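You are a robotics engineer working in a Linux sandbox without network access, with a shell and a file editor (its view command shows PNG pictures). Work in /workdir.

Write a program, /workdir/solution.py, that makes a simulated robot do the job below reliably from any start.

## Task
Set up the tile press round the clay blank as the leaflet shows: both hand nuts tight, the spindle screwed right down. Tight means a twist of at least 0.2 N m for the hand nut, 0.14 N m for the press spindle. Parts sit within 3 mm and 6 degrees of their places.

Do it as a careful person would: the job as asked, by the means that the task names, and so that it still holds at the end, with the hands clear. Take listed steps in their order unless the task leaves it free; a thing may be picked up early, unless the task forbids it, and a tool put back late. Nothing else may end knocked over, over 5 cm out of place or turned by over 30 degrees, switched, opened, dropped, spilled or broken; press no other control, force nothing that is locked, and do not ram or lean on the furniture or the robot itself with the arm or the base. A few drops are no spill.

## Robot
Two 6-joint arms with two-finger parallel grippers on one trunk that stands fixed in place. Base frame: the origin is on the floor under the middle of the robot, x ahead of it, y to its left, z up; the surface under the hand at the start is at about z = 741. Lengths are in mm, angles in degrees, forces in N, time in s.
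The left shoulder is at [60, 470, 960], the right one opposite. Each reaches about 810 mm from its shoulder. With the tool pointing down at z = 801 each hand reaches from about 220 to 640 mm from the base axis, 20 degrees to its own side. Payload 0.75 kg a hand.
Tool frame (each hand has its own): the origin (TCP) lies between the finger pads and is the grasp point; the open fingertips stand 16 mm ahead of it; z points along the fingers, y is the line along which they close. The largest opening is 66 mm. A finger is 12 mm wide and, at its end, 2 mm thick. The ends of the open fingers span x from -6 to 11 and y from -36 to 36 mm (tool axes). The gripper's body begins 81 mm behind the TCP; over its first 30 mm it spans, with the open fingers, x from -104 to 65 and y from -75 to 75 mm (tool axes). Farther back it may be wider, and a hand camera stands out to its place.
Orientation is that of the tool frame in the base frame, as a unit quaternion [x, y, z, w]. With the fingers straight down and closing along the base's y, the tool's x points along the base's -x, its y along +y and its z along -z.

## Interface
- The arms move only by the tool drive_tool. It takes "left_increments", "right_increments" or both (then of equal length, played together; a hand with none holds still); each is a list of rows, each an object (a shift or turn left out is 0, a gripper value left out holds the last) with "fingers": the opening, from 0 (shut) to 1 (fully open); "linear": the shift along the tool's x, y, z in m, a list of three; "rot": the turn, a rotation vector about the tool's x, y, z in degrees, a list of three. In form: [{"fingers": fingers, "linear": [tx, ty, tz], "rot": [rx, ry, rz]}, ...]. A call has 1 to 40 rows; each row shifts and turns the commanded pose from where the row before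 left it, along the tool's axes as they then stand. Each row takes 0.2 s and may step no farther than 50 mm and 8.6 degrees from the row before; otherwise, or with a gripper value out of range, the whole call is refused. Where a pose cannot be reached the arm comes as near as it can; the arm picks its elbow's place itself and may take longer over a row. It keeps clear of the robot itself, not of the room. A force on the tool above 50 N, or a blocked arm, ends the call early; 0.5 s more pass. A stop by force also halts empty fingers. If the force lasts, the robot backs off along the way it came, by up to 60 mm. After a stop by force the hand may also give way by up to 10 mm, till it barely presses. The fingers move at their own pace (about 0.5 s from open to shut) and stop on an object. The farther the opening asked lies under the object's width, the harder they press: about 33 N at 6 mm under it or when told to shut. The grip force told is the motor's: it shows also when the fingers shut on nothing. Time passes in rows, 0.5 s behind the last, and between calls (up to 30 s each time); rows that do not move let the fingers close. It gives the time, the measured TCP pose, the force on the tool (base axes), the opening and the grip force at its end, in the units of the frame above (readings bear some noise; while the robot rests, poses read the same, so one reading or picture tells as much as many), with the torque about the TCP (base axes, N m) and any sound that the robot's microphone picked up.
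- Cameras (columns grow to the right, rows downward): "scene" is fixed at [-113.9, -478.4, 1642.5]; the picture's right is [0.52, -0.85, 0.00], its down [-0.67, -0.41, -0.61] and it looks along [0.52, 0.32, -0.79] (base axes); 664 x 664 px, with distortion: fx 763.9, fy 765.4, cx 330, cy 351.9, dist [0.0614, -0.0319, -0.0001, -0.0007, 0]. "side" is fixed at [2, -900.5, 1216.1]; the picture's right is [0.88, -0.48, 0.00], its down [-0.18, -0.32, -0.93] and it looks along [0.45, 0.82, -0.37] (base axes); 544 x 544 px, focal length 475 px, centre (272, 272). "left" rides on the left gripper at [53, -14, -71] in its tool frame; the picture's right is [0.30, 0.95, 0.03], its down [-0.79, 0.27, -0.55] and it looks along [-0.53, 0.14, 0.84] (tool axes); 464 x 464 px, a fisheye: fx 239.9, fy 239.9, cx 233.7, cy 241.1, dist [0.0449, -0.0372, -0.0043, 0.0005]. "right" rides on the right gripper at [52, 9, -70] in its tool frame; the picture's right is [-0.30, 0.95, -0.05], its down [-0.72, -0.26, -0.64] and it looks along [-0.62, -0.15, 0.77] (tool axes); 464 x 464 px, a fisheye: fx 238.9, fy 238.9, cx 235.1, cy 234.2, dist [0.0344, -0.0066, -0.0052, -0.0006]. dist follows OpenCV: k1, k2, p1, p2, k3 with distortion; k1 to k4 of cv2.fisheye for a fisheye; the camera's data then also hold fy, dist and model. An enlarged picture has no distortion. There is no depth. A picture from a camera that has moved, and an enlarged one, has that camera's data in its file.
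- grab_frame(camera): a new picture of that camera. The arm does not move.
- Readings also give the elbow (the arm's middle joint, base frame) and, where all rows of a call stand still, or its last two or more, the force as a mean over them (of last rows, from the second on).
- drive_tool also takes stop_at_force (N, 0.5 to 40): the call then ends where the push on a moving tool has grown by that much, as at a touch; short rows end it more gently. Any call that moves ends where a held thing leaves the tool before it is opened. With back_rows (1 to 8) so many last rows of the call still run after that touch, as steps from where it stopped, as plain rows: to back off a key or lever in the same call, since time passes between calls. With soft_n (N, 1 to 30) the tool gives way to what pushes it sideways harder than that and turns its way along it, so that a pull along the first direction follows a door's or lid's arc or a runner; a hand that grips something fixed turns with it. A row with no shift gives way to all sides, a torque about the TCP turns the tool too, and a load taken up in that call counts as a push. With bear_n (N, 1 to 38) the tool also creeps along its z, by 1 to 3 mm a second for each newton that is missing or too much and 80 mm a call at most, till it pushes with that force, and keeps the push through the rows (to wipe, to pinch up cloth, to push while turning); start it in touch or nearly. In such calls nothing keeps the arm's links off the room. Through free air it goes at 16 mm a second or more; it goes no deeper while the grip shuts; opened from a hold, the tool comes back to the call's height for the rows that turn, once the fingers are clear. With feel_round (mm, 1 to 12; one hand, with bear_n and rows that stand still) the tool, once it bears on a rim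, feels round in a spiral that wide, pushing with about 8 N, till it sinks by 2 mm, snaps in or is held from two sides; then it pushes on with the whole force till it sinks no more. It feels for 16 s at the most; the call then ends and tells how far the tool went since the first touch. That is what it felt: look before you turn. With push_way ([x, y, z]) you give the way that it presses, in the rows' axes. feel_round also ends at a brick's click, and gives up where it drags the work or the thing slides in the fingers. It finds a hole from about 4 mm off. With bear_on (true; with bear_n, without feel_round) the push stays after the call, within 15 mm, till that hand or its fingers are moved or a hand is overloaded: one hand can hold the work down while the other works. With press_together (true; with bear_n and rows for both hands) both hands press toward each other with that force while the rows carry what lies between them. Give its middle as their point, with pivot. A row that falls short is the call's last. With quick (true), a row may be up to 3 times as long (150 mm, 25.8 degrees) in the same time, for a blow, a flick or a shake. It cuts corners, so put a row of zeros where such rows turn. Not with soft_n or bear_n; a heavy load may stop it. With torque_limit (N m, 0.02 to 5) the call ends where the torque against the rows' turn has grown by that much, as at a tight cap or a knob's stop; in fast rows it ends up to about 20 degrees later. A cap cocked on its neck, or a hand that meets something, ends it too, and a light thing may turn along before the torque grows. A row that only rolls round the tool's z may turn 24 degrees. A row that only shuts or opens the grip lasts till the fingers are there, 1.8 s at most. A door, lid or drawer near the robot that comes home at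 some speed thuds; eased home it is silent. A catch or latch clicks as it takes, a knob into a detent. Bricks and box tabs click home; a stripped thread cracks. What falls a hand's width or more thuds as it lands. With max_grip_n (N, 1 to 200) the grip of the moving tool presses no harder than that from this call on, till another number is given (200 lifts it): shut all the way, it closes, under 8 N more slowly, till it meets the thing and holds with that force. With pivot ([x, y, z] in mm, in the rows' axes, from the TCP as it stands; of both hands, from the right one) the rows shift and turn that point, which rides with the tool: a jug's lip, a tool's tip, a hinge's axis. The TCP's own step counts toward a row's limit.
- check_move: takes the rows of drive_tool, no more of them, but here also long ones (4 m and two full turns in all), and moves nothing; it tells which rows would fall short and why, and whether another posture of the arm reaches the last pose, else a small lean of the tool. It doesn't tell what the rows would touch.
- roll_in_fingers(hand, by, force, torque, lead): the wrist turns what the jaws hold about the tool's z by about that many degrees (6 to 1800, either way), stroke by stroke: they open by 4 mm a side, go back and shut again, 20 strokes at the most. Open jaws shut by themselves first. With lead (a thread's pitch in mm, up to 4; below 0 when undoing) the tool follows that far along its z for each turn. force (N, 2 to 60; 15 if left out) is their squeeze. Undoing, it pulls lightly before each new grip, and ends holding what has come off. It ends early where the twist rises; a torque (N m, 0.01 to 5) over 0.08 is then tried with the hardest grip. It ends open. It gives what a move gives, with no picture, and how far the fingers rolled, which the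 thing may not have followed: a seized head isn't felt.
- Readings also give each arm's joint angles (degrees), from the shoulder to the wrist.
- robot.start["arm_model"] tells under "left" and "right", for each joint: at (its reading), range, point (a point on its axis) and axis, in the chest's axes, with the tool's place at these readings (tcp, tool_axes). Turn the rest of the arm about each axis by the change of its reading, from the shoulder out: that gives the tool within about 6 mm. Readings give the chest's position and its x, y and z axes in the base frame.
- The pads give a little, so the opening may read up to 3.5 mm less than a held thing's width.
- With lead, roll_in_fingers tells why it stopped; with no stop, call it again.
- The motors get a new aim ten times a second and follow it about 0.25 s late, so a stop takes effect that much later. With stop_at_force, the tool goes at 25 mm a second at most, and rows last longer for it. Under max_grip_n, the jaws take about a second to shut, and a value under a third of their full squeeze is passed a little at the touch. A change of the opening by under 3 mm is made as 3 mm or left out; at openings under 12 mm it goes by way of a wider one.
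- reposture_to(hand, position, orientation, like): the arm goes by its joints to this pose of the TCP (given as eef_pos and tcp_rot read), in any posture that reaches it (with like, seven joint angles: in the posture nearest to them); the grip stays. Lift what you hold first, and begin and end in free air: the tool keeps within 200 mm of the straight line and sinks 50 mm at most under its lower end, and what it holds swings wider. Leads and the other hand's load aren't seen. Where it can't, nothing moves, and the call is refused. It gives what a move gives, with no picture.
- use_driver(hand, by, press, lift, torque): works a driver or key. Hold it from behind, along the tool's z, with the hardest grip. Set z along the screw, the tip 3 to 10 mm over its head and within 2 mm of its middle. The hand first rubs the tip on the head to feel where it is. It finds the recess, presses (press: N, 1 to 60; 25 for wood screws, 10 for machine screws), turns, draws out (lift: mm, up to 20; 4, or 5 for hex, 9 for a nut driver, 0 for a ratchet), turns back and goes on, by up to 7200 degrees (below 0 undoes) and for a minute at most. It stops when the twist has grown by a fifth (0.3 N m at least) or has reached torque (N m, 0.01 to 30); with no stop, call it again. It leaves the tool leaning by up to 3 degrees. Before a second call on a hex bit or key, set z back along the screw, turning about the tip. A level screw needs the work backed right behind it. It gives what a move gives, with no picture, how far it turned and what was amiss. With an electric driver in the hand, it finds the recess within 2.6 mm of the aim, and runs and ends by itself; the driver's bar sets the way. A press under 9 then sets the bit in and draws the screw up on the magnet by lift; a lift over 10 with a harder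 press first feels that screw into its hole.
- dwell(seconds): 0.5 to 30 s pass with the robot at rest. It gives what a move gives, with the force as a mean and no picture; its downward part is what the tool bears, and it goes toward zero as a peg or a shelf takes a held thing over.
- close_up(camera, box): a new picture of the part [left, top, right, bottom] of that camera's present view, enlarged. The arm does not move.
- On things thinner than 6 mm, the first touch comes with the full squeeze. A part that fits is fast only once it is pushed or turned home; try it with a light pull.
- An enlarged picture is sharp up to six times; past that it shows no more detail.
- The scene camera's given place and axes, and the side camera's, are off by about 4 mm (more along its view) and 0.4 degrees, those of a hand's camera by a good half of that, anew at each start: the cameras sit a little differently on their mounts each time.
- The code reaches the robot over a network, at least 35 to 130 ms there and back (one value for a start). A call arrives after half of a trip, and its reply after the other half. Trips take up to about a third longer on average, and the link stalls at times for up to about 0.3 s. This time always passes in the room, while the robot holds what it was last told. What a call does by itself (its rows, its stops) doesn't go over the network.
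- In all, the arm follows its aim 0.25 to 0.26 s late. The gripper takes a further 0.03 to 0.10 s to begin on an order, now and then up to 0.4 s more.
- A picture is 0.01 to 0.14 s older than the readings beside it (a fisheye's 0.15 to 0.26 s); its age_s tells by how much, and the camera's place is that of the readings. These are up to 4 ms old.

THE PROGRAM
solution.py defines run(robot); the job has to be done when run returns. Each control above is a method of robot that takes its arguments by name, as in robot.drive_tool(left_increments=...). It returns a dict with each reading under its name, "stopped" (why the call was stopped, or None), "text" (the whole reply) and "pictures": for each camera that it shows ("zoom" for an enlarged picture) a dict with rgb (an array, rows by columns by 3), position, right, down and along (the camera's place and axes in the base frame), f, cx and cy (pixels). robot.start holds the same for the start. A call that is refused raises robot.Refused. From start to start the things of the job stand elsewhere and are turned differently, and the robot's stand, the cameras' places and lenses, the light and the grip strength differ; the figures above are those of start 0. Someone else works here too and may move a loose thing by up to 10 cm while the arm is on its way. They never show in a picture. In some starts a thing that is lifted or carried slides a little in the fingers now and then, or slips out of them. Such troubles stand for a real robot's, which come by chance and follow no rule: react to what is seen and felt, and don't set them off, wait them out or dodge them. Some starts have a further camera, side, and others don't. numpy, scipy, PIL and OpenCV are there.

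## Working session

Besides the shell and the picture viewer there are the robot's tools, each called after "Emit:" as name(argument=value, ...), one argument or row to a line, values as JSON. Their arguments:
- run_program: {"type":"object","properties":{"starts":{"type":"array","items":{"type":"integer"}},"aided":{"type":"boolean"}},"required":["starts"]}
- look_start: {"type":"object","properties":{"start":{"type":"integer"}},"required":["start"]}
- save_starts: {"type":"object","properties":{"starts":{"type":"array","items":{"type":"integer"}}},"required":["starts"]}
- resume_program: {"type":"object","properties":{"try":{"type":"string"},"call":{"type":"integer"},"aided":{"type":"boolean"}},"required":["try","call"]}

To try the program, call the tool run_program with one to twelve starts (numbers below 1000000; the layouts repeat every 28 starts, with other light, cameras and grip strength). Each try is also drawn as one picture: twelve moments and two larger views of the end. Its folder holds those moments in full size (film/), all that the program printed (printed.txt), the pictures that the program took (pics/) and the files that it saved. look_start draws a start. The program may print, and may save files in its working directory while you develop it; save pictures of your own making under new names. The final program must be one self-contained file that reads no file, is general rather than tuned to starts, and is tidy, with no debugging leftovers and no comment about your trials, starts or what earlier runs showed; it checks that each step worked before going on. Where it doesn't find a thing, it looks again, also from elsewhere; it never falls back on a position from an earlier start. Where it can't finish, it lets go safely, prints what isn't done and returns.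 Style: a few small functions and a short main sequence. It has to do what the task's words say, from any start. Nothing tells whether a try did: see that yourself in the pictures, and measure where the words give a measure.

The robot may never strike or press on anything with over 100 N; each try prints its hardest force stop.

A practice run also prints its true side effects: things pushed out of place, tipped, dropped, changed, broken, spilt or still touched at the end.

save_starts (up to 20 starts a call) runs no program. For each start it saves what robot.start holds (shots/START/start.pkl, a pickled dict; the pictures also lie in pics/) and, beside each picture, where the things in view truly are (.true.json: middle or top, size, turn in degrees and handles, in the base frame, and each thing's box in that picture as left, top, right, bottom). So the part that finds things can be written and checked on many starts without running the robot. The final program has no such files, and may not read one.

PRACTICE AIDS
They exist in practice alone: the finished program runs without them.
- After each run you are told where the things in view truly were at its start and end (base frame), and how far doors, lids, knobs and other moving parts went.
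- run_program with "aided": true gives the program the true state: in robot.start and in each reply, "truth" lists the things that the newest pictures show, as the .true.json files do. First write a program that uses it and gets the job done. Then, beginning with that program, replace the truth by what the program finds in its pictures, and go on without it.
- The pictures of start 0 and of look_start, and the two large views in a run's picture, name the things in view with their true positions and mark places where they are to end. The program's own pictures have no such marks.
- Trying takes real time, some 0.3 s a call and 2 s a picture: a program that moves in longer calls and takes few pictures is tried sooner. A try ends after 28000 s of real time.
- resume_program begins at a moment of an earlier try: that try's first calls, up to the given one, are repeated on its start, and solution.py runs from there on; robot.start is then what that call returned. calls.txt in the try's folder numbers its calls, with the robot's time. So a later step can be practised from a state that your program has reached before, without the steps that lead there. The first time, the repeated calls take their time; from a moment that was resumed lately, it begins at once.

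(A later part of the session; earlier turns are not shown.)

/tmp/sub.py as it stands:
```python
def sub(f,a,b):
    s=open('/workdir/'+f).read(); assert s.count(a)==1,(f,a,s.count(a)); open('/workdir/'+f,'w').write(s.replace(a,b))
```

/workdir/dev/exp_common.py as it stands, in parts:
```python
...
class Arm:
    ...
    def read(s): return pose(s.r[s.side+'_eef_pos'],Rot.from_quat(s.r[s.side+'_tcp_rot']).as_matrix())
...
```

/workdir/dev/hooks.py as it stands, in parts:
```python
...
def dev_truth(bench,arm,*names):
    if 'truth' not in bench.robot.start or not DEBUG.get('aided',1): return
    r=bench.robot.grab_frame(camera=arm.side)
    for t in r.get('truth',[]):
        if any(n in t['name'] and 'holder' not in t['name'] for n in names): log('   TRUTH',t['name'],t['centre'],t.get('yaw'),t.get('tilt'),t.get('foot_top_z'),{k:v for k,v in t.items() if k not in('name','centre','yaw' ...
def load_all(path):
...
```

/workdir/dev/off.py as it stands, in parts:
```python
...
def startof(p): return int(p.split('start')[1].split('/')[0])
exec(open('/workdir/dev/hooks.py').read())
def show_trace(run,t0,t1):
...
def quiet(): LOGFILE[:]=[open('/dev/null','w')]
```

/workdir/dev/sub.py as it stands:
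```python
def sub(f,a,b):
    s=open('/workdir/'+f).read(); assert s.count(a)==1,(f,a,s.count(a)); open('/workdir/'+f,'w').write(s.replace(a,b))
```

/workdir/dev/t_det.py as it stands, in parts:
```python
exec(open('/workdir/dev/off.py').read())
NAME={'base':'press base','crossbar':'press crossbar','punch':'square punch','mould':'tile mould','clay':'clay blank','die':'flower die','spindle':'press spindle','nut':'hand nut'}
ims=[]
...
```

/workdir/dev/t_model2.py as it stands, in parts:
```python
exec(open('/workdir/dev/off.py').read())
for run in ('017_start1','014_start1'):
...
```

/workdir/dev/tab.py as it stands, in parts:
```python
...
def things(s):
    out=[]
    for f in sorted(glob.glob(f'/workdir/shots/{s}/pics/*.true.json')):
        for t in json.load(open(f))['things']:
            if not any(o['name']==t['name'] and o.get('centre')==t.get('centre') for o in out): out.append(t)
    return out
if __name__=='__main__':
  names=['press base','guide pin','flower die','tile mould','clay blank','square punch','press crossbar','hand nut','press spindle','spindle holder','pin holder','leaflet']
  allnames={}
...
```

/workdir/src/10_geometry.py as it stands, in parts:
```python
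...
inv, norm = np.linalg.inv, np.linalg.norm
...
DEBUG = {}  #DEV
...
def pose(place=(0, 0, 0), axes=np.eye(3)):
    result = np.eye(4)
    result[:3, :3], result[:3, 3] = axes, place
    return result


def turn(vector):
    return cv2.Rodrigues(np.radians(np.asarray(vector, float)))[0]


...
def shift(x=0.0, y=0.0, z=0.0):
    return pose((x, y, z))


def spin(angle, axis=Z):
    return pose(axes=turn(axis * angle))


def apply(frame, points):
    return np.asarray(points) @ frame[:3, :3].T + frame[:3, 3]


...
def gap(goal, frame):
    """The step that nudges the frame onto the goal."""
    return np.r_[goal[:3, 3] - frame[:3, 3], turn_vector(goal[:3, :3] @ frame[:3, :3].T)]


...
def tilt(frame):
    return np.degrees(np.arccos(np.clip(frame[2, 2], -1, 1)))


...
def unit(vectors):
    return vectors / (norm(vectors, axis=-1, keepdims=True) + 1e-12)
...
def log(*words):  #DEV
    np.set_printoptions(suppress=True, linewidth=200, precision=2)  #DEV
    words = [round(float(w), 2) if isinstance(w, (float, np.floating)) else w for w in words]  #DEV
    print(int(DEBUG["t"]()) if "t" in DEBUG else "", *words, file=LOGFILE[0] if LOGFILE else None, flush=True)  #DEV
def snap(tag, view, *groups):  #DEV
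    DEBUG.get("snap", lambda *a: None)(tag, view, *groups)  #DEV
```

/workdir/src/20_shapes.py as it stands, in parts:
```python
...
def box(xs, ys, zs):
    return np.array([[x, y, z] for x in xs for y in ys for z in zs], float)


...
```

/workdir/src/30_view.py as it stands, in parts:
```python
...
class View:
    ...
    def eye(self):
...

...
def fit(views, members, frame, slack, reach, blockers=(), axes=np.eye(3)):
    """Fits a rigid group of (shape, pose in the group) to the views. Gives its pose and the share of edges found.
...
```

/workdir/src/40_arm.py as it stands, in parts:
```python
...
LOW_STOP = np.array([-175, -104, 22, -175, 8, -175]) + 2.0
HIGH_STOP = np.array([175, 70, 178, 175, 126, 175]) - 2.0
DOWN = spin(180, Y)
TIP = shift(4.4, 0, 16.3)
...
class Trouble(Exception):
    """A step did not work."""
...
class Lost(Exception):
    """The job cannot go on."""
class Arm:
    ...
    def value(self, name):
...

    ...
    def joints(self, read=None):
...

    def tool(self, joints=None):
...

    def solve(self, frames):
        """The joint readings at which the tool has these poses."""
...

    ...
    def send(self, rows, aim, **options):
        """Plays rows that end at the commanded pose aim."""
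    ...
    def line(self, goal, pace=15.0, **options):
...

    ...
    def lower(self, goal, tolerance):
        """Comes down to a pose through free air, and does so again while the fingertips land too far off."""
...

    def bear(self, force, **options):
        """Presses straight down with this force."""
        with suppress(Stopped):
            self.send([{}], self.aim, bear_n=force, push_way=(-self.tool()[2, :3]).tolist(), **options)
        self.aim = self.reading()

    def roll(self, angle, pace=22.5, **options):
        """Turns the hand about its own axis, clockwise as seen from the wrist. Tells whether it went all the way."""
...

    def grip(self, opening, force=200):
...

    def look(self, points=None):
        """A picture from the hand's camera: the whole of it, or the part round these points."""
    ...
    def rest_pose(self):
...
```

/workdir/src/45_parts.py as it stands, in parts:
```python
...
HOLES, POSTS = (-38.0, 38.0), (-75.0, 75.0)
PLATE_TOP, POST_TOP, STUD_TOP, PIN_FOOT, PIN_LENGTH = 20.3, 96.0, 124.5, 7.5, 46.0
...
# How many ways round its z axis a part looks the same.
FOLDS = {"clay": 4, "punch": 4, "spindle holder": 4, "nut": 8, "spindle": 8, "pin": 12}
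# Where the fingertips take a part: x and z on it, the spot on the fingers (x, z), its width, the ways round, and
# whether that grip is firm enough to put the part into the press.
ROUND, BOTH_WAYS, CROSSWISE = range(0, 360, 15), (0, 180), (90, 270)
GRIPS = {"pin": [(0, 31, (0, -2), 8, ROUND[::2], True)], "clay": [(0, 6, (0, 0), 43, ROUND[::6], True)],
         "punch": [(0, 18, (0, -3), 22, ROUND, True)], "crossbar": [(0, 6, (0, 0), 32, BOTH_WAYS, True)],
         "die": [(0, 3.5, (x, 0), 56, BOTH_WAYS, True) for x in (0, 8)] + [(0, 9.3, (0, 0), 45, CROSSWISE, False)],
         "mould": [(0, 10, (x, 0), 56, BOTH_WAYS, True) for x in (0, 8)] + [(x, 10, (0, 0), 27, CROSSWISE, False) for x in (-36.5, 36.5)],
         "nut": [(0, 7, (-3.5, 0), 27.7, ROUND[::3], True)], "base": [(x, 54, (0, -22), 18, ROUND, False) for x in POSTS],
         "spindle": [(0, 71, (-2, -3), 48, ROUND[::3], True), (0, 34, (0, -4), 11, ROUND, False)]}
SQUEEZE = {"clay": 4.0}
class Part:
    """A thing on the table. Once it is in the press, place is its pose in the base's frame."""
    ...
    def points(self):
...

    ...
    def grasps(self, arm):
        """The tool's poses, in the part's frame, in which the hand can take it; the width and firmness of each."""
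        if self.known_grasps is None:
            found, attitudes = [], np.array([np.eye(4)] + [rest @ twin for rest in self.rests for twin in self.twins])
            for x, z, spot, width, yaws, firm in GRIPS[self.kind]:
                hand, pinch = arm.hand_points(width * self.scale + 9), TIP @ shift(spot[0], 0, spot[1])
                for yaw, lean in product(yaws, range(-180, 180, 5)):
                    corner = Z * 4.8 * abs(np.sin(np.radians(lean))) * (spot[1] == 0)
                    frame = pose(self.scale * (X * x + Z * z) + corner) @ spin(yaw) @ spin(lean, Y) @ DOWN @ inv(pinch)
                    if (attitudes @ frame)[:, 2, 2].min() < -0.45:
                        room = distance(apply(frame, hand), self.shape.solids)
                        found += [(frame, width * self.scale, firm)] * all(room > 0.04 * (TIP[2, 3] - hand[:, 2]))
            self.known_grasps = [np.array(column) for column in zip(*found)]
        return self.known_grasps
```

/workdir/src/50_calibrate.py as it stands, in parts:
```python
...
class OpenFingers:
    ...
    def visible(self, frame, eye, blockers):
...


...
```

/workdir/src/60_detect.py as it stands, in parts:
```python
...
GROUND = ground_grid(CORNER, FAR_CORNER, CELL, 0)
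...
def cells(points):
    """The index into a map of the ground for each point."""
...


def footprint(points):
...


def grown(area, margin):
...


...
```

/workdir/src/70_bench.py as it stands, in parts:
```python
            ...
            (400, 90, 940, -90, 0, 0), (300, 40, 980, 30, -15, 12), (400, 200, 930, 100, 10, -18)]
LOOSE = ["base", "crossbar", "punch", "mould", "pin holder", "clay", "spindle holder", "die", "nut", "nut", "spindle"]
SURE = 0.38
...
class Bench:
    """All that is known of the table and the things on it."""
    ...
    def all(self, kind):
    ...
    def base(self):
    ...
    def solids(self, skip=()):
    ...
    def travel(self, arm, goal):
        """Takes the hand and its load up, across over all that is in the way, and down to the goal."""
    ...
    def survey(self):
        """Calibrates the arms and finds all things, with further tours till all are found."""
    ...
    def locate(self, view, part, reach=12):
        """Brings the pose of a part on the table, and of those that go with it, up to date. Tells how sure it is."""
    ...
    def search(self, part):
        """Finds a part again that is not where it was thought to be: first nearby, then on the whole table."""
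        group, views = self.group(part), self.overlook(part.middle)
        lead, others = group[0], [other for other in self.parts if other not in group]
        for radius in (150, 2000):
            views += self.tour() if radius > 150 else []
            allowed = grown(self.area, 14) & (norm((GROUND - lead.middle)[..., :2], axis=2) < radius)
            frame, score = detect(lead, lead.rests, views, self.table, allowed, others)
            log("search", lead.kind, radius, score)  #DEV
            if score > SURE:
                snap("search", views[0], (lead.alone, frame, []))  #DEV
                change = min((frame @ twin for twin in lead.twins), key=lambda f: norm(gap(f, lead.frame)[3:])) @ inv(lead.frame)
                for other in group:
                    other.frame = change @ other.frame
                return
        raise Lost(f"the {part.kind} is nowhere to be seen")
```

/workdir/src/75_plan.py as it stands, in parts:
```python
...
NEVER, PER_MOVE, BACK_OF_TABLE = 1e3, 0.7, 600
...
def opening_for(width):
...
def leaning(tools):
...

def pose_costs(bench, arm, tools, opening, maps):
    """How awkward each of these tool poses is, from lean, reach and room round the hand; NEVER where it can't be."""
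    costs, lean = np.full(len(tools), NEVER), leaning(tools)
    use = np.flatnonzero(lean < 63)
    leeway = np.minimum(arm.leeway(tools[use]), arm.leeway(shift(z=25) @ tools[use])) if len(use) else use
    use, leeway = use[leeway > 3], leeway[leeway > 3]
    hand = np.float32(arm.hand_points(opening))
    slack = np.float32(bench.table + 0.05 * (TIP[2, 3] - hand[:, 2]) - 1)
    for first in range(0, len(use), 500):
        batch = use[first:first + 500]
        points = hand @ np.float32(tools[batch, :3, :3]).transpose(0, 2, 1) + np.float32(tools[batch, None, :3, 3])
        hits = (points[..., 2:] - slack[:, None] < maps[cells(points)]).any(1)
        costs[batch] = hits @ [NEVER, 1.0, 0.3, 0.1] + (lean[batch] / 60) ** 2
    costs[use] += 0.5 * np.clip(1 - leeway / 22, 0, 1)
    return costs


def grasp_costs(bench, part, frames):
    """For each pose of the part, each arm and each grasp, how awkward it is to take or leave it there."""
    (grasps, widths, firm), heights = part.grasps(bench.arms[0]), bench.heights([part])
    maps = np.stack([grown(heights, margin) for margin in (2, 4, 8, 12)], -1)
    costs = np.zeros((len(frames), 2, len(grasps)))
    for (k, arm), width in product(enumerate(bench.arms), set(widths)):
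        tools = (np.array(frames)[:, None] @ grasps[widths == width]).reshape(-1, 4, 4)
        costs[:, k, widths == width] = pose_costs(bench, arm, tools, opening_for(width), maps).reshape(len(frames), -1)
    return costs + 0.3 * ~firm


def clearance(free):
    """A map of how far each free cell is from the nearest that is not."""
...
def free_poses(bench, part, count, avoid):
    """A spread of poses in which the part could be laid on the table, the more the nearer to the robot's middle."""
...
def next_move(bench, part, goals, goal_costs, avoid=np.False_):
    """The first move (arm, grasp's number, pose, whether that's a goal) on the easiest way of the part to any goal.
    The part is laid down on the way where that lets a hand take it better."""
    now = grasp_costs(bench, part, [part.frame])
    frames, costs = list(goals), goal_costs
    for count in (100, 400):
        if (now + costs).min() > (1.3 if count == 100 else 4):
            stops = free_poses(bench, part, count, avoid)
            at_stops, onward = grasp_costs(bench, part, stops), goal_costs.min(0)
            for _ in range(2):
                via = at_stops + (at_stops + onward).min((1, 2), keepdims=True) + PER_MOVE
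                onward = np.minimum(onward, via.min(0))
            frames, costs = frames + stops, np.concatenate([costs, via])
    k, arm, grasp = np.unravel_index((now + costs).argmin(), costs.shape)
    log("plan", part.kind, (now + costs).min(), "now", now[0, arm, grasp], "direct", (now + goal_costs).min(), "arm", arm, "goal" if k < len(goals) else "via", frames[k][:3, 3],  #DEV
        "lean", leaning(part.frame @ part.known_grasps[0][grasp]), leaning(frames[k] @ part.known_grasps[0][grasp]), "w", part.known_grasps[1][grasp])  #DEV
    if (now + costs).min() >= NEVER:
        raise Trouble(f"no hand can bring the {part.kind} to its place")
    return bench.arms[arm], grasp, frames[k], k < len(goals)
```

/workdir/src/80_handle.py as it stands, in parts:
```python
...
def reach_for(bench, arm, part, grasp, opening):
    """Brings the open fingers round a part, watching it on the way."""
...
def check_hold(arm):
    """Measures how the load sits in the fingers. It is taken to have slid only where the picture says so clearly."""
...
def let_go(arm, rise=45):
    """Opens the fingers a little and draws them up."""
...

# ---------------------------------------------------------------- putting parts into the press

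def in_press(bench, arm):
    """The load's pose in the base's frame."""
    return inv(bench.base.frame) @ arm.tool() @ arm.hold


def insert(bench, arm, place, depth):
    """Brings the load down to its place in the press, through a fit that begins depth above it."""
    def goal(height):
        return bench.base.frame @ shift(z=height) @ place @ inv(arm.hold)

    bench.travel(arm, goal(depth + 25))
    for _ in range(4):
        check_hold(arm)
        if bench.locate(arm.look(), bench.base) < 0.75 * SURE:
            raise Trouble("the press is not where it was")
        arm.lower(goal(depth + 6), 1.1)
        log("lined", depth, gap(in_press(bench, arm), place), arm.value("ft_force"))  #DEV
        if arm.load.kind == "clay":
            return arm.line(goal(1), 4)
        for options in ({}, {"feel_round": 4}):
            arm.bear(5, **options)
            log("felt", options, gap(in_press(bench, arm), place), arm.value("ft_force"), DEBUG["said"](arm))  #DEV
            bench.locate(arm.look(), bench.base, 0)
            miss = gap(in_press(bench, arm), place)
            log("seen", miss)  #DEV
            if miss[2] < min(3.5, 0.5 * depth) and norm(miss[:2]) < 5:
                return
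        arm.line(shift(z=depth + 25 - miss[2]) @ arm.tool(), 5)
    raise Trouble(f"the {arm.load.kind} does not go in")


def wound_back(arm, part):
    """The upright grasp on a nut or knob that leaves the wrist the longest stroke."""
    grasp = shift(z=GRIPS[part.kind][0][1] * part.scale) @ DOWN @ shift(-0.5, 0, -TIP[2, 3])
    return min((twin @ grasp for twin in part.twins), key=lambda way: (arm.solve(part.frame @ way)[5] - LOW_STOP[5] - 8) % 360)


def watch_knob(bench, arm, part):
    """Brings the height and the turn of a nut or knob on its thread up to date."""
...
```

```bash
cd /workdir && python3 - <<'E'
exec(open('dev/sub.py').read())
s=open('src/80_handle.py').read()
i=s.index('\n\n# ---------------------------------------------------------------- putting parts into the press')
open('src/80_handle.py','w').write(s[:i]+'''

def fetch(bench, part, goals, costs, avoid=np.False_):
    """Takes a part so that it can be brought to one of the goals. Gives the arm that holds it and the goal's number."""
    for _ in range(6):
        arm, grasp, frame, goal = next_move(bench, part, goals, costs, avoid)
        pick(bench, arm, part, grasp)
        if goal is not None:
            return arm, goal
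        put(bench, arm, frame)
    raise Trouble(f"the {part.kind} does not come to lie as a hand needs it")


def set_aside(bench, part, avoid):
    """Moves a part out of an area."""
    goals = free_poses(bench, part, 150, avoid)
    arm, goal = fetch(bench, part, goals, grasp_costs(bench, part, goals))
    put(bench, arm, goals[goal])


def empty_hand(bench, arm):
    """Lays down what the hand still holds, and draws it up clear of everything."""
    if arm.load and arm.value("opening") > 3:
        with suppress(Trouble):
            arm.line(shift(z=50) @ arm.tool(), 5)
            frames = free_poses(bench, arm.load, 300, np.False_)
            costs = pose_costs(bench, arm, np.array(frames) @ inv(arm.hold), opening_for(arm.value("opening")), crowding(bench, arm.load))
            put(bench, arm, frames[costs.argmin()])
    if arm.load or arm.tool()[2, 3] < bench.table + 190:
        let_go(arm, max(10, bench.table + 200 - arm.tool()[2, 3]))


def persist(step, bench, part, *details):
    """Does a step with a part. After any trouble it frees the hands, finds the part anew and tries again."""
    for _ in range(6):
        try:
            return step(bench, part, *details)
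        except Trouble as trouble:
            print(f"Trying again, as {trouble}.")
            log("TROUBLE", trouble)  #DEV
            DEBUG["truth"](bench, bench.arms[0], part.kind)  #DEV
        for arm in bench.arms:
            empty_hand(bench, arm)
        bench.search(part)
    raise Lost(f"there is no end of trouble with the {part.kind}")
''')
open('src/85_base.py','w').write('''

# ---------------------------------------------------------------- bringing the base within reach
# Places and directions on the table are complex numbers here. Pulled by a post, the base follows like a trailer.

TRAIL, DRAG_STEP, DRAG_STEPS = 165.0, 10.0, 13
DRAG_WAYS = np.exp(1j * np.radians(ROUND))
PLATE = np.ravel(np.linspace(-100, 100, 11)[:, None] + 1j * np.linspace(-50, 50, 5))


def flat(vector):
    return complex(*vector[:2])


def spatial(places):
    return np.stack([np.real(places), np.imag(places), 0 * np.real(places)], -1)


def base_pose(bench, centre, axis):
    return shift(centre.real, centre.imag, bench.table) @ spin(np.angle(axis, deg=True))


def strain(bench, centres, axes):
    """How hard it is for an upright hand to reach the nuts and the spindle of a base that stands like this."""
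    spots = np.multiply.outer(axes, [POSTS[0], 0, POSTS[1]]) * bench.scale + centres[..., None]
    span = (np.min([abs(spots - flat(arm.shoulder)) for arm in bench.arms], 0) + [0, 8, 0]).max(-1)
    return np.maximum(span - 500, 0) / 70 + np.clip(span - 540, 0, 20) / 30 + 10 * (span > 560)


def dragged(bench, centres, axes):
    """The base's centre and axis at each step of a drag in each direction, by the post that its axis points to."""
    posts, axes, steps = (centres + axes * POSTS[1] * bench.scale)[:, None], axes[:, None], []
    for _ in range(DRAG_STEPS):
        posts, axes = posts + DRAG_STEP * DRAG_WAYS, np.exp(1j * np.angle(axes * TRAIL * bench.scale + DRAG_STEP * DRAG_WAYS))
        steps.append((posts - axes * POSTS[1] * bench.scale, axes))
    return np.stack(steps, -1)


def plan_drags(bench, loose):
    """The drags, each as the base's poses on its way, that bring it within reach past the fewest loose parts."""
    room = clearance(bench.area & (bench.heights([bench.base] + loose) == 0))
    tight = np.clip(1 - room / 25, 0, 1) ** 2
    tags = sum(grown(footprint(part.points), 14).astype(np.uint8) << k for k, part in enumerate(loose))
    centres, axes = np.array([flat(bench.base.middle)]), np.array([flat(bench.base.frame[:, 0])])
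    costs, met, plans, best = np.zeros(1), np.zeros(1, np.uint8), [[]], (strain(bench, centres, axes)[0], [])
    for _ in range(4):
        centres, axes, costs, met, plans = np.tile(centres, 2), np.r_[axes, -axes], np.tile(costs, 2), np.tile(met, 2), plans * 2
        ways = dragged(bench, centres, axes)
        under = cells(spatial(np.complex64(ways[0, ..., None] + ways[1, ..., None] * PLATE * bench.scale)))
        pushed = (DRAG_WAYS / axes[:, None]).real < -0.3
        costs = (costs[:, None] + 1 + NEVER * pushed)[..., None] + np.cumsum(0.02 + tight[under].sum(-1) / 2, -1)
        met = met[:, None, None] | np.bitwise_or.accumulate(np.bitwise_or.reduce(tags[under], -1), -1)
        totals = costs + np.unpackbits(met[..., None], -1).sum(-1) + strain(bench, *ways)
        order = np.argsort(totals, None)
        coarse = np.c_[(ways[0].ravel() / 20).round(), (2 * ways[1].ravel() ** 2).round()][order]
        keep = np.unravel_index(order[np.sort(np.unique(coarse, axis=0, return_index=True)[1])[:80]], totals.shape)
        plans = [plans[i] + [np.c_[(centres[i], axes[i]), ways[:, i, j, :k + 1]].T] for i, j, k in zip(*keep)]
        centres, axes, costs, met = ways[0][keep], ways[1][keep], costs[keep], met[keep]
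        best = min(best, (totals.min(), plans[0]), key=lambda found: found[0])
    log("drags", best[0], [len(way) - 1 for way in best[1]])  #DEV
    return [[base_pose(bench, *state) for state in way] for way in best[1]]


def drag_grasp(bench, post, pull):
    """The arm and the grasp that suit best to pull the base by the post at this place."""
    grasps, widths, _ = bench.base.grasps(bench.arms[0])
    tools, maps = bench.base.frame @ grasps, crowding(bench, bench.base)
    slippery = (1 - (tools[:, :3, 1] @ unit(pull)) ** 2) * np.where(leaning(tools) < 28, 6, 1)
    costs = np.array([sum(pose_costs(bench, arm, pose(pull * share) @ tools, opening_for(widths[0]), maps) for share in (0, 0.5, 1))
                      for arm in bench.arms]) + slippery + NEVER * (norm((tools[:, :3, 3] - post)[:, :2], axis=1) > 40)
    arm, number = np.unravel_index(costs.argmin(), costs.shape)
    log("drag grasp", costs.min(), arm, "lean", leaning(tools[number]), "along", tools[number, :3, 1] @ unit(pull), pull)  #DEV
    if costs.min() >= NEVER:
        raise Lost("no hand can pull the base within reach")
    return bench.arms[arm], grasps[number]


def drag_base(bench, base, way):
    """Pulls the base along a way by one of its posts."""
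    post, end = (apply(frame, X * POSTS[1] * bench.scale) for frame in (way[0], way[-1]))
    pull = end - post + 10 * unit(end - post)
    arm, grasp = drag_grasp(bench, post, pull)
    reach_for(bench, arm, base, grasp, 36)
    if arm.grip(0) < 8:
        raise Trouble("the fingers did not get hold of the post")
    log("post", arm.value("opening"))  #DEV
    start = arm.tool()
    arm.line(pose(pull) @ start, 5)
    log("dragged", gap(arm.tool(), start), arm.value("opening"), arm.value("ft_force"))  #DEV
    arm.line(arm.tool())
    let_go(arm, 115)
    base.frame = way[-1]
    bench.search(base)
    log("drag error", gap(base.frame, way[-1]), "turn", gap(way[-1], way[0])[5])  #DEV


def hemmed_in(bench, part, frame):
    """Whether no hand could take the part with the base standing in this pose."""
    before, bench.base.frame = bench.base.frame, frame
    cost = grasp_costs(bench, part, [part.frame]).min()
    bench.base.frame = before
    return cost > grasp_costs(bench, part, [part.frame]).min() + 1


def bring_base_within_reach(bench):
    """Drags the base to where an upright hand can turn its nuts and spindle, and first clears the way."""
    loose = [part for part in bench.parts[1:] if part.kind in GRIPS and part.kind != "pin"]
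    for _ in range(16):
        drags = plan_drags(bench, loose)
        if not drags:
            return
        swept = np.any([footprint(apply(frame, bench.base.shape.points)) for way in drags for frame in way[1:]], 0)
        blocking = [part for part in loose if grown(swept, 12)[cells(part.points)].any() or hemmed_in(bench, part, drags[-1][-1])]
        if blocking:
            persist(set_aside, bench, min(blocking, key=lambda part: grasp_costs(bench, part, [part.frame]).min()), grown(swept, 30))
        else:
            persist(drag_base, bench, bench.base, drags[0])
    raise Lost("the base does not come within reach")
''')
open('src/88_press.py','w').write('''

# ---------------------------------------------------------------- putting parts into the press

CLAY_DROP = 11.5
# A thread's pitch, the part's height once it is screwed down, and the twist in N m at which it is tight.
THREADS = {"nut": (1.25, 111.3, 0.2), "spindle": (1.5, 74.5, 0.14)}


def seat_costs(bench, part, places):
    """How awkward each grasp is at these places in the press. The camera is to see the base and the spindle's tip."""
    grasps, _, firm = part.grasps(bench.arms[0])
    outward = (places[:, None] @ grasps)[:, None, :, 0, 0] * np.sign(places[0, 0, 3])
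    aslant = abs(np.degrees(np.arcsin(grasps[:, 2, 0])) + 22) * (part.kind == "spindle")
    return grasp_costs(bench, part, bench.base.frame @ places) + NEVER * ~firm + 0.3 * np.maximum(outward, 0) + 0.1 * aslant


def press_home(bench, arm, place, depth):
    """Lets the load down into its fit, and feels for that where it lands on the rim. Tells whether it went in."""
    for options in ({"seconds": depth / 13 + 1.6}, {"feel_round": 4}):
        arm.bear(5, **options)
        log("felt", options, gap(inv(bench.base.frame) @ arm.tool() @ arm.hold, place), arm.value("ft_force"), DEBUG["said"](arm))  #DEV
        bench.locate(arm.look(), bench.base, 0)
        miss = gap(inv(bench.base.frame) @ arm.tool() @ arm.hold, place)
        log("seen", miss)  #DEV
        if miss[2] < min(3.5, 0.5 * depth) and norm(miss[:2]) < 5:
            return True
    return False


def insert(bench, arm, place, depth):
    """Brings the load down to its place in the press, through a fit that begins depth above it."""
    def goal(height):
        return bench.base.frame @ shift(z=height) @ place @ inv(arm.hold)

    bench.travel(arm, goal(depth + 25))
    for _ in range(4):
        check_hold(arm)
        if bench.locate(arm.look(), bench.base) < 0.75 * SURE:
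            raise Trouble("the press is not where it was")
        arm.lower(goal(depth + 6), 1.1)
        log("lined", depth, gap(inv(bench.base.frame) @ arm.tool() @ arm.hold, place), arm.value("ft_force"))  #DEV
        if arm.load.kind == "clay":
            return arm.line(goal(1), 4)
        if press_home(bench, arm, place, depth):
            return
        arm.line(shift(z=goal(depth + 25)[2, 3] - arm.tool()[2, 3]) @ arm.tool(), 5)
    raise Trouble(f"the {arm.load.kind} does not go in")


def mount(bench, part, x, z, entry):
    """Puts a part in its place in the press and sees that it stays there."""
    drop = CLAY_DROP * (part.kind == "clay")
    places = pose(bench.scale * (X * x + Z * (z + drop))) @ np.array(part.twins)
    arm, goal = fetch(bench, part, bench.base.frame @ places, seat_costs(bench, part, places))
    insert(bench, arm, places[goal], bench.scale * (entry - z - drop))
    let_go(arm)
    place, view = shift(z=-bench.scale * drop) @ places[goal], arm.look()
    bench.locate(view, bench.base, 6)
    frame, score = fit([view], part.alone, bench.base.frame @ place, (2, 2, 3, 2, 2, 10), 3, bench.solids([part]))
    log("mounted", part.kind, score, gap(inv(bench.base.frame) @ frame, place))  #DEV
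    snap("mounted", view, (part.alone, frame, bench.solids([part])))  #DEV
    if score < 0.5 * SURE or norm(gap(frame, bench.base.frame @ place)[:3]) > 5:
        raise Trouble(f"the {part.kind} does not sit in its place")
    part.place, part.frame = place, bench.base.frame @ place


# ---------------------------------------------------------------- screwing

def wound_back(arm, part):
    """The upright grasp on a nut or knob that leaves the wrist the longest stroke."""
    grasp = shift(z=GRIPS[part.kind][0][1] * part.scale) @ DOWN @ shift(-0.5, 0, -TIP[2, 3])
    return min((twin @ grasp for twin in part.twins), key=lambda way: (arm.solve(part.frame @ way)[5] - LOW_STOP[5] - 8) % 360)


def take_knob(bench, arm, part):
    """Winds the wrist back and sets the open fingers round a nut or knob on its thread."""
    grasp = wound_back(arm, part)
    arm.roll(arm.solve(part.frame @ grasp)[5] - arm.joints()[5])
    view = arm.look()
    if bench.locate(view, bench.base, 0) < 0.75 * SURE:
        raise Trouble("the press is not where it was")
    frame, score = fit([view], part.alone, part.frame, (1, 1, 1, 0.3, 0.3, 15), 3)
    log("knob", score, gap(frame, part.frame), "hand", gap(arm.tool(), frame @ grasp))  #DEV
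    snap("knob", view, (part.alone, frame, []))  #DEV
    if norm(gap(frame @ grasp, arm.tool())[:3] * [1, 1, 0.7]) > 2:
        arm.lower(frame @ grasp, 1.8)


def stroke(arm, wanted):
    """Turns what is between the fingers: lightly while it runs free, then firmly and step by step up to the
    wanted twist. Gives the highest twist felt."""
    arm.grip(0, 14)
    if arm.roll(HIGH_STOP[5] - 8 - arm.joints()[5], torque_limit=0.12):
        return 0.0
    log("stop", arm.joints()[5], arm.value("wrist_torque"), DEBUG["said"](arm))  #DEV
    arm.grip(0)
    twists = [0.0]
    while max(twists) < wanted and len(twists) < 14 and arm.joints()[5] < HIGH_STOP[5] - 3:
        arm.roll(3)
        twists.append(arm.value("wrist_torque")[2])
    log("twists", np.array(twists), arm.value("opening"), DEBUG["said"](arm))  #DEV
    return max(twists)


def screw(bench, part):
    """Turns a nut or the spindle down its thread till it is tight."""
    pitch, seat, tight = THREADS[part.kind]
    arm = min(bench.arms, key=lambda arm: norm(arm.shoulder - part.middle))
    opening, twist = GRIPS[part.kind][0][3] * part.scale + 15, 0.0
    arm.grip(opening)
    bench.travel(arm, shift(z=30) @ part.frame @ wound_back(arm, part))
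    bench.locate(arm.look(), bench.base)
    for _ in range(12):
        take_knob(bench, arm, part)
        before, earlier = arm.joints()[5], twist
        twist = stroke(arm, FIRM_TWIST)
        turned, left = arm.joints()[5] - before, part.place[2, 3] - seat * part.scale
        log("stroke", turned, left, twist, arm.value("wrist_torque"), arm.value("ft_force"), arm.value("opening"))  #DEV
        part.place = shift(z=-min(pitch * turned / 360, left)) @ part.place @ spin(-turned)
        part.frame = bench.base.frame @ part.place
        arm.grip(opening)
        if left < 4 and (twist >= FIRM_TWIST or min(twist, earlier) > tight + 0.08):
            return arm.line(shift(z=35) @ arm.tool(), 8)
    raise Trouble(f"the {part.kind} does not get tight")
'''.replace('CLAY_DROP = 11.5','CLAY_DROP, FIRM_TWIST = 11.5, 0.4'))
open('src/90_main.py','w').write('''

# ---------------------------------------------------------------- the job

# The leaflet's steps: the part, its place along the base, its height there, and the height at which its fit begins.
STEPS = ([("pin", x, PIN_FOOT, PLATE_TOP) for x in HOLES]
         + [("die", 0, 20.8, 53.5), ("mould", 0, 30, 53.5), ("clay", 0, 34, 50), ("punch", 0, 45, 50), ("crossbar", 0, POST_TOP, STUD_TOP)]
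         + [("nut", x, 119, STUD_TOP) for x in POSTS] + [("spindle", 0, 84.6, 115)])


def run(robot):
    bench, steps = Bench(robot), list(STEPS)
    DEBUG.get("begin", lambda b: None)(bench)  #DEV
    try:
        bench.survey()
        DEBUG["mark"](bench, "survey")  #DEV
        bring_base_within_reach(bench)
        while steps:
            kind, *seat = steps[0]
            DEBUG["mark"](bench, f"step {len(STEPS) - len(steps)} {kind}")  #DEV
            part = next(part for part in bench.all(kind) if part.place is None)
            persist(mount, bench, part, *seat)
            if kind in THREADS:
                persist(screw, bench, part)
            steps.pop(0)
        print("The press is set up.")
    except (Trouble, Lost, robot.Refused) as trouble:
        print(f"Given up, as {trouble}. Not done: {', '.join(step[0] for step in steps)}.")
        log("GIVEN UP", __import__("traceback").format_exc())  #DEV
    for arm in sorted(bench.arms, key=lambda arm: arm.tool()[2, 3]):
        with suppress(Trouble, robot.Refused):
            empty_hand(bench, arm)
            bench.travel(arm, arm.rest_pose())
''')
sub('src/40_arm.py','''    def bear(self, force, **options):
        """Presses straight down with this force."""
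        with suppress(Stopped):
            self.send([{}], self.aim,''','''    def bear(self, force, seconds=0.2, **options):
        """Presses straight down with this force."""
        with suppress(Stopped):
            self.send([{} for _ in range(round(seconds * 5))], self.aim,''')
sub('src/75_plan.py','''    (grasps, widths, firm), heights = part.grasps(bench.arms[0]), bench.heights([part])
    maps = np.stack([grown(heights, margin) for margin in (2, 4, 8, 12)], -1)
''','''    (grasps, widths, firm), maps = part.grasps(bench.arms[0]), crowding(bench, part)
''')
sub('src/75_plan.py','''def pose_costs(''','''def crowding(bench, part):
    """Maps of the heights of all other things, with ever wider margins round them."""
    heights = bench.heights([part])
    return np.stack([grown(heights, margin) for margin in (2, 4, 8, 12)], -1)


def pose_costs(''')
sub('src/75_plan.py','''frames[k], k < len(goals)
''','''frames[k], k if k < len(goals) else None
''')
sub('src/75_plan.py',"pose, whether that's a goal)","pose, its number if it's a goal)")
sub('src/45_parts.py','"spindle": 8, "pin": 12','"spindle": 24, "pin": 12')
sub('src/45_parts.py','48, ROUND[::3], True), (0, 34, (0, -4), 11, ROUND, False)','48, BOTH_WAYS, True), (0, 34, (0, -4), 11, BOTH_WAYS, False)')
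sub('src/70_bench.py','''                change = min((frame @ twin for twin in lead.twins), key=lambda f: norm(gap(f, lead.frame)[3:])) @ inv(lead.frame)
''','''                alike = [frame @ twin for twin in lead.twins] if tilt(frame) < 6 else [frame]
                change = min(alike, key=lambda found: norm(gap(found, lead.frame)[3:])) @ inv(lead.frame)
''')
s=open('dev/hooks.py').read()
s+='''DEBUG['mark']=dev_mark; DEBUG['begin']=dev_begin
'''
open('dev/hooks.py','w').write(s)
E
cat > dev/t_plan.py <<'E'
exec(open('/workdir/dev/off.py').read())
NAME={'base':'press base','crossbar':'press crossbar','punch':'square punch','mould':'tile mould','clay':'clay blank','die':'flower die','spindle':'press spindle','nut':'hand nut','pin':'guide pin'}
def truth_bench(s):
    rob=types.SimpleNamespace(start=pickle.load(open(f'/workdir/shots/{s}/start.pkl','rb'))); b=Bench(rob); T=things(s)
    t=[t for t in T if t['name']=='press base'][0]; b.scale=t['size'][0]/200; b.table=t['foot_top_z'][0]; b.clutter[:]=0
    for k in dict.fromkeys(LOOSE+['pin']):
        for t in [t for t in T if t['name']==NAME.get(k,k)]:
            P=Part(k,b.scale); P.frame=shift(*t['centre'][:2],b.table)@spin(t['yaw'])@(shift(z=4.5) if k=='pin' else P.rests[-1 if t['tilt']==90 else 0]); b.parts.append(P)
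    lf=[t for t in T if t['name']=='leaflet']; n=turn(Z*((lf[0]['yaw']+90+90)%180-90))[:,0] if lf else X
    front=min((p.points@n).min() for p in b.parts)-15; b.area=GROUND@n>front
    for t in T:
        if t['name'] not in NAME.values() and 'holder' not in t['name']:
            c=np.array(t['corners']) if 'corners' in t else apply(pose(t['centre'])@spin(t.get('yaw',0)),box(*[(-v/2,v/2) for v in t['size']])) if 'size' in t else None
            if c is not None: b.clutter[footprint(c)]=50
    return b
EV=[]
def pick(bench,arm,part,g): EV.append(part.kind[:3]+arm.side[0].upper()+str(int(round(leaning(part.frame@part.known_grasps[0][g])))))
def put(bench,arm,frame): CUR[0].frame=frame; EV[-1]+='>'
CUR=[None]
def persist(step,bench,part,*d):
    CUR[0]=part
    if step is drag_base:
        way=d[0]; post,end=(apply(f,X*POSTS[1]*bench.scale) for f in (way[0],way[-1])); arm,g=drag_grasp(bench,post,end-post+10*unit(end-post)); EV.append(f'D{len(way)-1}{arm.side[0].upper()}{int(leaning(g))}'); part.frame=way[-1]; WAYS.append(way)
    else: step(bench,part,*d)
def pic(b):
    h=b.heights(); im=np.dstack([np.where(h>0,np.clip(150-h,0,255),230)]*3).astype(np.uint8); im[~b.area]=(120,120,200); return im
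if __name__=='__main__':
  quiet(); ims=[]
  for s in map(int,sys.argv[1:]):
    b=truth_bench(s); EV.clear(); WAYS=[]; t0=time.time(); im=pic(b)
    try:
        bring_base_within_reach(b); EV.append('|%.1f'%strain(b,np.array([flat(b.base.middle)]),np.array([flat(b.base.frame[:,0])]))[0])
        for p in b.parts: im[cells(p.shape.visible(p.frame,p.middle+Z*1e4)[0])]=(0,160,0)
        for w in WAYS[:-1]: im[cells(b.base.shape.visible(w[-1],w[-1][:3,3]+Z*1e4)[0])]=(255,0,0)
        for kind,x,z,entry in STEPS:
            part=next((p for p in b.all(kind) if p.place is None),None)
            if part is None: continue
            CUR[0]=part; drop=CLAY_DROP*(kind=='clay'); places=pose(b.scale*(X*x+Z*(z+drop)))@np.array(part.twins)
            try: arm,g=fetch(b,part,b.base.frame@places,seat_costs(b,part,places))
            except Trouble as e: EV.append('!!!'+kind); g=0
            part.place=shift(z=-drop*b.scale)@places[g]; part.frame=b.base.frame@part.place
    except Exception as e: EV.append('!!!'+repr(e)); traceback.print_exc() if not isinstance(e,(Trouble,Lost)) else 0
    print(s,' '.join(EV),'t%d'%(time.time()-t0),flush=True); im=im[::-1,::-1][40:,70:-70].copy(); cv2.putText(im,str(s),(5,20),0,.7,(0,0,255),2); ims.append(im)
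  while len(ims)%4: ims.append(ims[0]*0)
  cv2.imwrite(f'/tmp/v/plan{sys.argv[1]}.png',np.vstack([np.hstack(ims[i:i+4]) for i in range(0,len(ims),4)]))
E
export OMP_NUM_THREADS=1 OPENBLAS_NUM_THREADS=1; (python3 dev/t_plan.py $(seq 0 13) > /tmp/p0.txt 2>&1 &  python3 dev/t_plan.py $(seq 14 27) > /tmp/p1.txt 2>&1; wait); cat /tmp/p0.txt /tmp/p1.txt | tail -50
```

```text
0 croR0> punR10> D11R4 D13R0 |0.0 pinR10 pinR15 dieL0> dieR10 mouL10> mouR10 claR0 punR0 croR0 nutR5 nutL10> nutR0 spiR48 t21
1 D12L0 |0.0 pinL10 pinL20 dieL5 mouL0 claL0 punL25 croL0 nutL15 nutR10> nutL10 spiR7> spiL48 t8
2 croL5> D12L0 |0.0 pinL10 pinL15 dieL5 mouL0 claL0 punL15 croL5 nutL10 nutL15 spiL48 t10
3 punR0> D11R4 D13R0 |0.1 pinR15 pinR15 dieL5> dieL0> dieR10 mouL10> mouR15 claL5> claR15 punR0 croR5 nutR0 nutR5 spiR48 t19
4 D8R10 |0.5 pinL10 pinL10 dieL0 mouL30> mouL0 claL0 punR20 croR15 nutR25 nutR0 spiR27> spiR48 t9
5 croL0> D13L4 |0.4 pinL10 pinL10 dieL5 mouL0 claL0 punL15 croL0 nutL15 nutR20 !!!spindle t11
6 D3L4 D13L19 |0.3 pinL10 pinL10 dieL5 mouL0 claL10 punR35 croL0 nutR20 nutL25 spiR12> spiL48 t12
7 mouL15> D13L4 D13L0 |0.2 pinL10 pinL10 dieL40> dieL5 mouL0 claL0 punR30> punL5 croR5> croL15 nutR10> nutL5 nutR10> nutL5 !!!spindle t21
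8 nutL0> D2L29 D13L10 D12L0 |0.0 pinL10 pinL20 dieL5 mouL5 claR0> claL10 punL25 croL5 nutL0 nutR10> nutL10 spiR2> spiL48 t16
9 D11L14 D13L25 |0.6 pinL10 pinL10 dieL0 mouL0 claL5 punR15> punL10 croL25 nutL15 nutR25 spiL48 t12
10 dieL10> D12L10 D13L0 |0.6 pinL10 pinL10 dieL5 mouL0 claR15> claL10 punR20> punL10 croL5 nutR10> nutL10 nutL0 spiR7> spiL48 t17
11 dieL0> D13L10 |0.4 pinL10 pinL10 dieL5 mouL0 claR5> claL15 punL20 croL0 nutL0 nutR0> nutL5 spiR8> spiL48 t13
12 D8R0 |0.6 pinR35 pinR30 dieL40> dieR5 mouL5> mouR15 claR5 punR0 croR0 nutR0 nutL10> nutR5 !!!spindle t12
13 punR0> nutR0> D13R14 D13R0 |0.4 pinL15> pinR10 pinR30 dieL20> dieR5 mouL10> mouR20 claR0 punR0 croR10 nutL10> nutR15 nutR0 !!!spindle t26
14 D4R0 |1.2 pinR20 pinR15 dieL10 mouL15> mouL10 claL10 punR5 croR5 nutR15 nutR10 spiR2> spiR48 t9
15 D11R14 D13R0 |0.0 pinR15 pinR10 dieR0 mouL30> mouR0 claL5> claR15 punR5 croR10 nutR0 nutR0 !!!spindle t13
16 croR50> D12R4 D13R10 |0.0 pinR15 pinR10 dieL45> dieR5 mouL30> mouR0 claL15> claR5 punR0 croR45 nutR5 nutR0 spiR48 t15
17 dieL0> D13L10 D13L0 |0.2 pinL10 pinL10 dieL0 mouL10 claR5> claL5 punR0> punL5 croL10 nutL30 nutL5 spiR7> spiL48 t17
18 croR10> D13R39 D13L29 |0.9 pinL5> pinR15 pinL15 dieL0> dieR10 mouL30 claL25 punR10 croR0 nutR0 nutR0 spiR48 t19
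19 D5R5 D11R0 |0.5 pinL0> pinR10 pinL0> pinR10 dieL30> dieR0 mouL0> mouR0 claL10> claR0 punR20 croR0 nutR0 nutR0 spiR7> spiR48 t17
20 D13L0 |0.6 pinL10 pinL20 dieL5 mouL0 claL5 punL30 croL5 nutR25 nutL35 spiR2> spiL48 t8
21 claR55> D13R10 D13R4 |0.2 pinL0> pinR15 pinL5> pinR15 dieL15> dieR5 mouL10> mouR10 claR0 punR0 croR0 nutL10> nutR10 nutR5 !!!spindle t21
22 |0.3 pinL10 pinL10 dieL0 mouL20> mouL0 claL10 punL25 croL10 nutL0 nutL0 spiL12> spiL48 t6
23 dieL10> D13L25 |0.5 pinL10 pinL10 dieL0 mouL0 claR30 punL20 croL0 nutL5 nutR0> nutL5 spiR48 t12
24 croR0> D13R10 |0.1 pinL30 pinR20 dieR20> dieR0 mouL20 claR5 punR0 croR0 nutR10 nutL10 spiR7> spiR48 t12
25 D6R10 |0.5 pinR30 pinR20 dieL20> dieR5 mouL15> mouR15 claL0> claR10 punR0 croR20 nutR0 nutR5 spiR3> spiR48 t11
26 mouL0> D8L44 D13L29 D13L0 |0.2 pinL10 pinL10 dieL20> dieL0 mouL0 claR5> claL5 punR5> punL15 croR10> croL15 nutL0 nutR10> nutL5 !!!spindle t23
27 |0.2 pinL10 pinL10 dieL0 mouL15> mouL0 claL0 punL30 croL10 nutL15 nutR0> nutL10 spiR3> spiL48 t7
```

```bash
cd /workdir && python3 - <<'E'
exec(open('dev/sub.py').read())
sub('src/45_parts.py','48, BOTH_WAYS, True), (0, 34, (0, -4), 11, BOTH_WAYS, False)','48, ASKEW, True), (0, 34, (0, -4), 11, ASKEW, False)')
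sub('src/45_parts.py','''ROUND, BOTH_WAYS, CROSSWISE = range(0, 360, 15), (0, 180), (90, 270)
''','''ROUND, BOTH_WAYS, CROSSWISE = range(0, 360, 15), (0, 180), (90, 270)
ASKEW = [way + angle for way in BOTH_WAYS for angle in range(-45, 46, 15)]
''')
sub('src/45_parts.py','''np.array([np.eye(4)] + [rest @ twin for rest in self.rests for twin in self.twins])''','''np.array([np.eye(4)] + self.rests)''')
sub('src/85_base.py','''    """How hard it is for an upright hand to reach the nuts and the spindle of a base that stands like this."""
    spots = np.multiply.outer(axes, [POSTS[0], 0, POSTS[1]]) * bench.scale + centres[..., None]
    span = (np.min([abs(spots - flat(arm.shoulder)) for arm in bench.arms], 0) + [0, 8, 0]).max(-1)
    return np.maximum(span - 500, 0) / 70 + np.clip(span - 540, 0, 20) / 30 + 10 * (span > 560)
''','''    """How hard it is, with the base standing so, to reach its threads with an upright hand and to bring it the pins."""
    spots = np.multiply.outer(axes, [POSTS[0], 0, POSTS[1]]) * bench.scale + centres[..., None]
    spans = np.array([abs(spots - flat(arm.shoulder)) + [0, 8, 0] for arm in bench.arms])
    fetching = [max(abs(flat(pin.middle - arm.shoulder)) for pin in bench.all("pin")) < 660 for arm in bench.arms]
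    span, pins = spans.min(0).max(-1), spans[fetching][..., 1].min(0, initial=999)
    return np.maximum(span - 500, 0) / 70 + np.clip(span - 540, 0, 20) / 30 + 10 * (span > 560) + np.clip(pins - 580, 0, 100) / 25
''')
E
export OMP_NUM_THREADS=1 OPENBLAS_NUM_THREADS=1; (python3 dev/t_plan.py $(seq 0 13) > /tmp/p0.txt 2>&1 &  python3 dev/t_plan.py $(seq 14 27) > /tmp/p1.txt 2>&1; wait); cat /tmp/p0.txt /tmp/p1.txt | sed -E 's/ (die|mou|cla|pun|cro|nut)[LR][0-9]+( |$)/ /g;s/ (die|mou|cla|pun|cro|nut)[LR][0-9]+( |$)/ /g'
```

```text
0 croR0> punR10> D11R4 D13R0 |0.0 pinR10 pinR15 dieL0> mouL10> croR0 nutL10> spiR49 t23
1 D12L0 |0.0 pinL10 pinL20 punL25 nutR10> spiR7> spiL48 t12
2 croL5> D12L0 |0.0 pinL10 pinL15 punL15 spiL49 t10
3 punR0> D11R4 D13R0 |0.1 pinR15 pinR15 dieL5> dieL0> mouL10> claL5> nutR0 spiR49 t21
4 D8R10 |0.5 pinL10 pinL10 mouL30> croR15 spiR16> spiR48 t12
5 croL0> D13L4 |0.4 pinL10 pinL10 punL15 spiR48 t13
6 D3L4 D13L19 |0.3 pinL10 pinL10 punR35 spiR16> spiL48 t15
7 mouL15> D13L4 D13L0 |0.2 pinL10 pinL10 dieL40> punR30> croR5> nutR10> nutR10> spiR45> spiL52 t23
8 nutL0> D2L29 D13L10 D12L0 |0.0 pinL10 pinL20 claR0> nutL0 nutR10> spiR2> spiL48 t19
9 D11L14 D13L25 |0.6 pinL10 pinL10 punR15> nutR25 spiL49 t14
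10 dieL10> D12L10 D13L0 |0.6 pinL10 pinL10 claR15> punR20> nutR10> spiR19> spiL49 t19
11 dieL0> D13L10 |0.4 pinL10 pinL10 claR5> nutL0 nutR0> spiR15> spiL48 t15
12 D8R0 |4.6 pinR35 pinR30 dieL40> mouL5> croR0 nutL10> spiR29> spiR48 t14
13 mouL5> mouR25> dieL5> dieR35> D13L44 D13L10 D12L0 |0.0 pinL10 pinL10 dieR20> mouR15> claR15> punR15> nutR10> spiR47> spiL48 t26
14 D4R0 |1.2 pinR20 pinR15 mouL15> croR5 spiR49 t9
15 D11R14 D13R0 |0.0 pinR15 pinR10 mouL30> claL5> nutR0 spiR57 t15
16 croR50> D12R4 D13R10 |0.0 pinR15 pinR10 dieL45> mouL30> claL15> nutR5 spiR48 t15
17 dieL0> D13L10 D13L0 |0.2 pinL10 pinL10 claR5> punR0> nutL5 spiR23> spiL49 t20
18 mouL0> D13L25 D12L15 D13L4 |0.7 pinL10 pinL10 punL10 nutR5> nutR5> spiR26> spiL49 t20
19 croR10> D13R4 |1.0 pinL15 pinL20 dieL35> punR15 spiR49 t11
20 D13L0 |0.6 pinL10 pinL20 punL30 spiR2> spiL48 t11
21 punR0> D9R10 D9L0 |1.4 pinL10 pinL5 dieL15> punR15 !!!spindle t28
22 |0.3 pinL10 pinL10 mouL20> croL10 spiL19> spiL48 t9
23 dieL10> D13L25 |0.5 pinL10 pinL10 punL20 nutR0> spiR48 t14
24 croR0> D13R0 D13R15 |0.2 pinL15 pinL5 dieR20> punR0 spiR15> spiR48 t15
25 croL25> D12R4 |2.0 pinL20 pinL5 dieL20> mouL15> croL15 spiR57 t14
26 mouL0> D9L49 D13L14 D10L14 |0.3 pinL10 pinL10 dieL20> claR10> punR10> croR5> spiR16> spiL49 t21
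27 |0.2 pinL10 pinL10 mouL15> croL10 nutR0> spiR15> spiL48 t9
```

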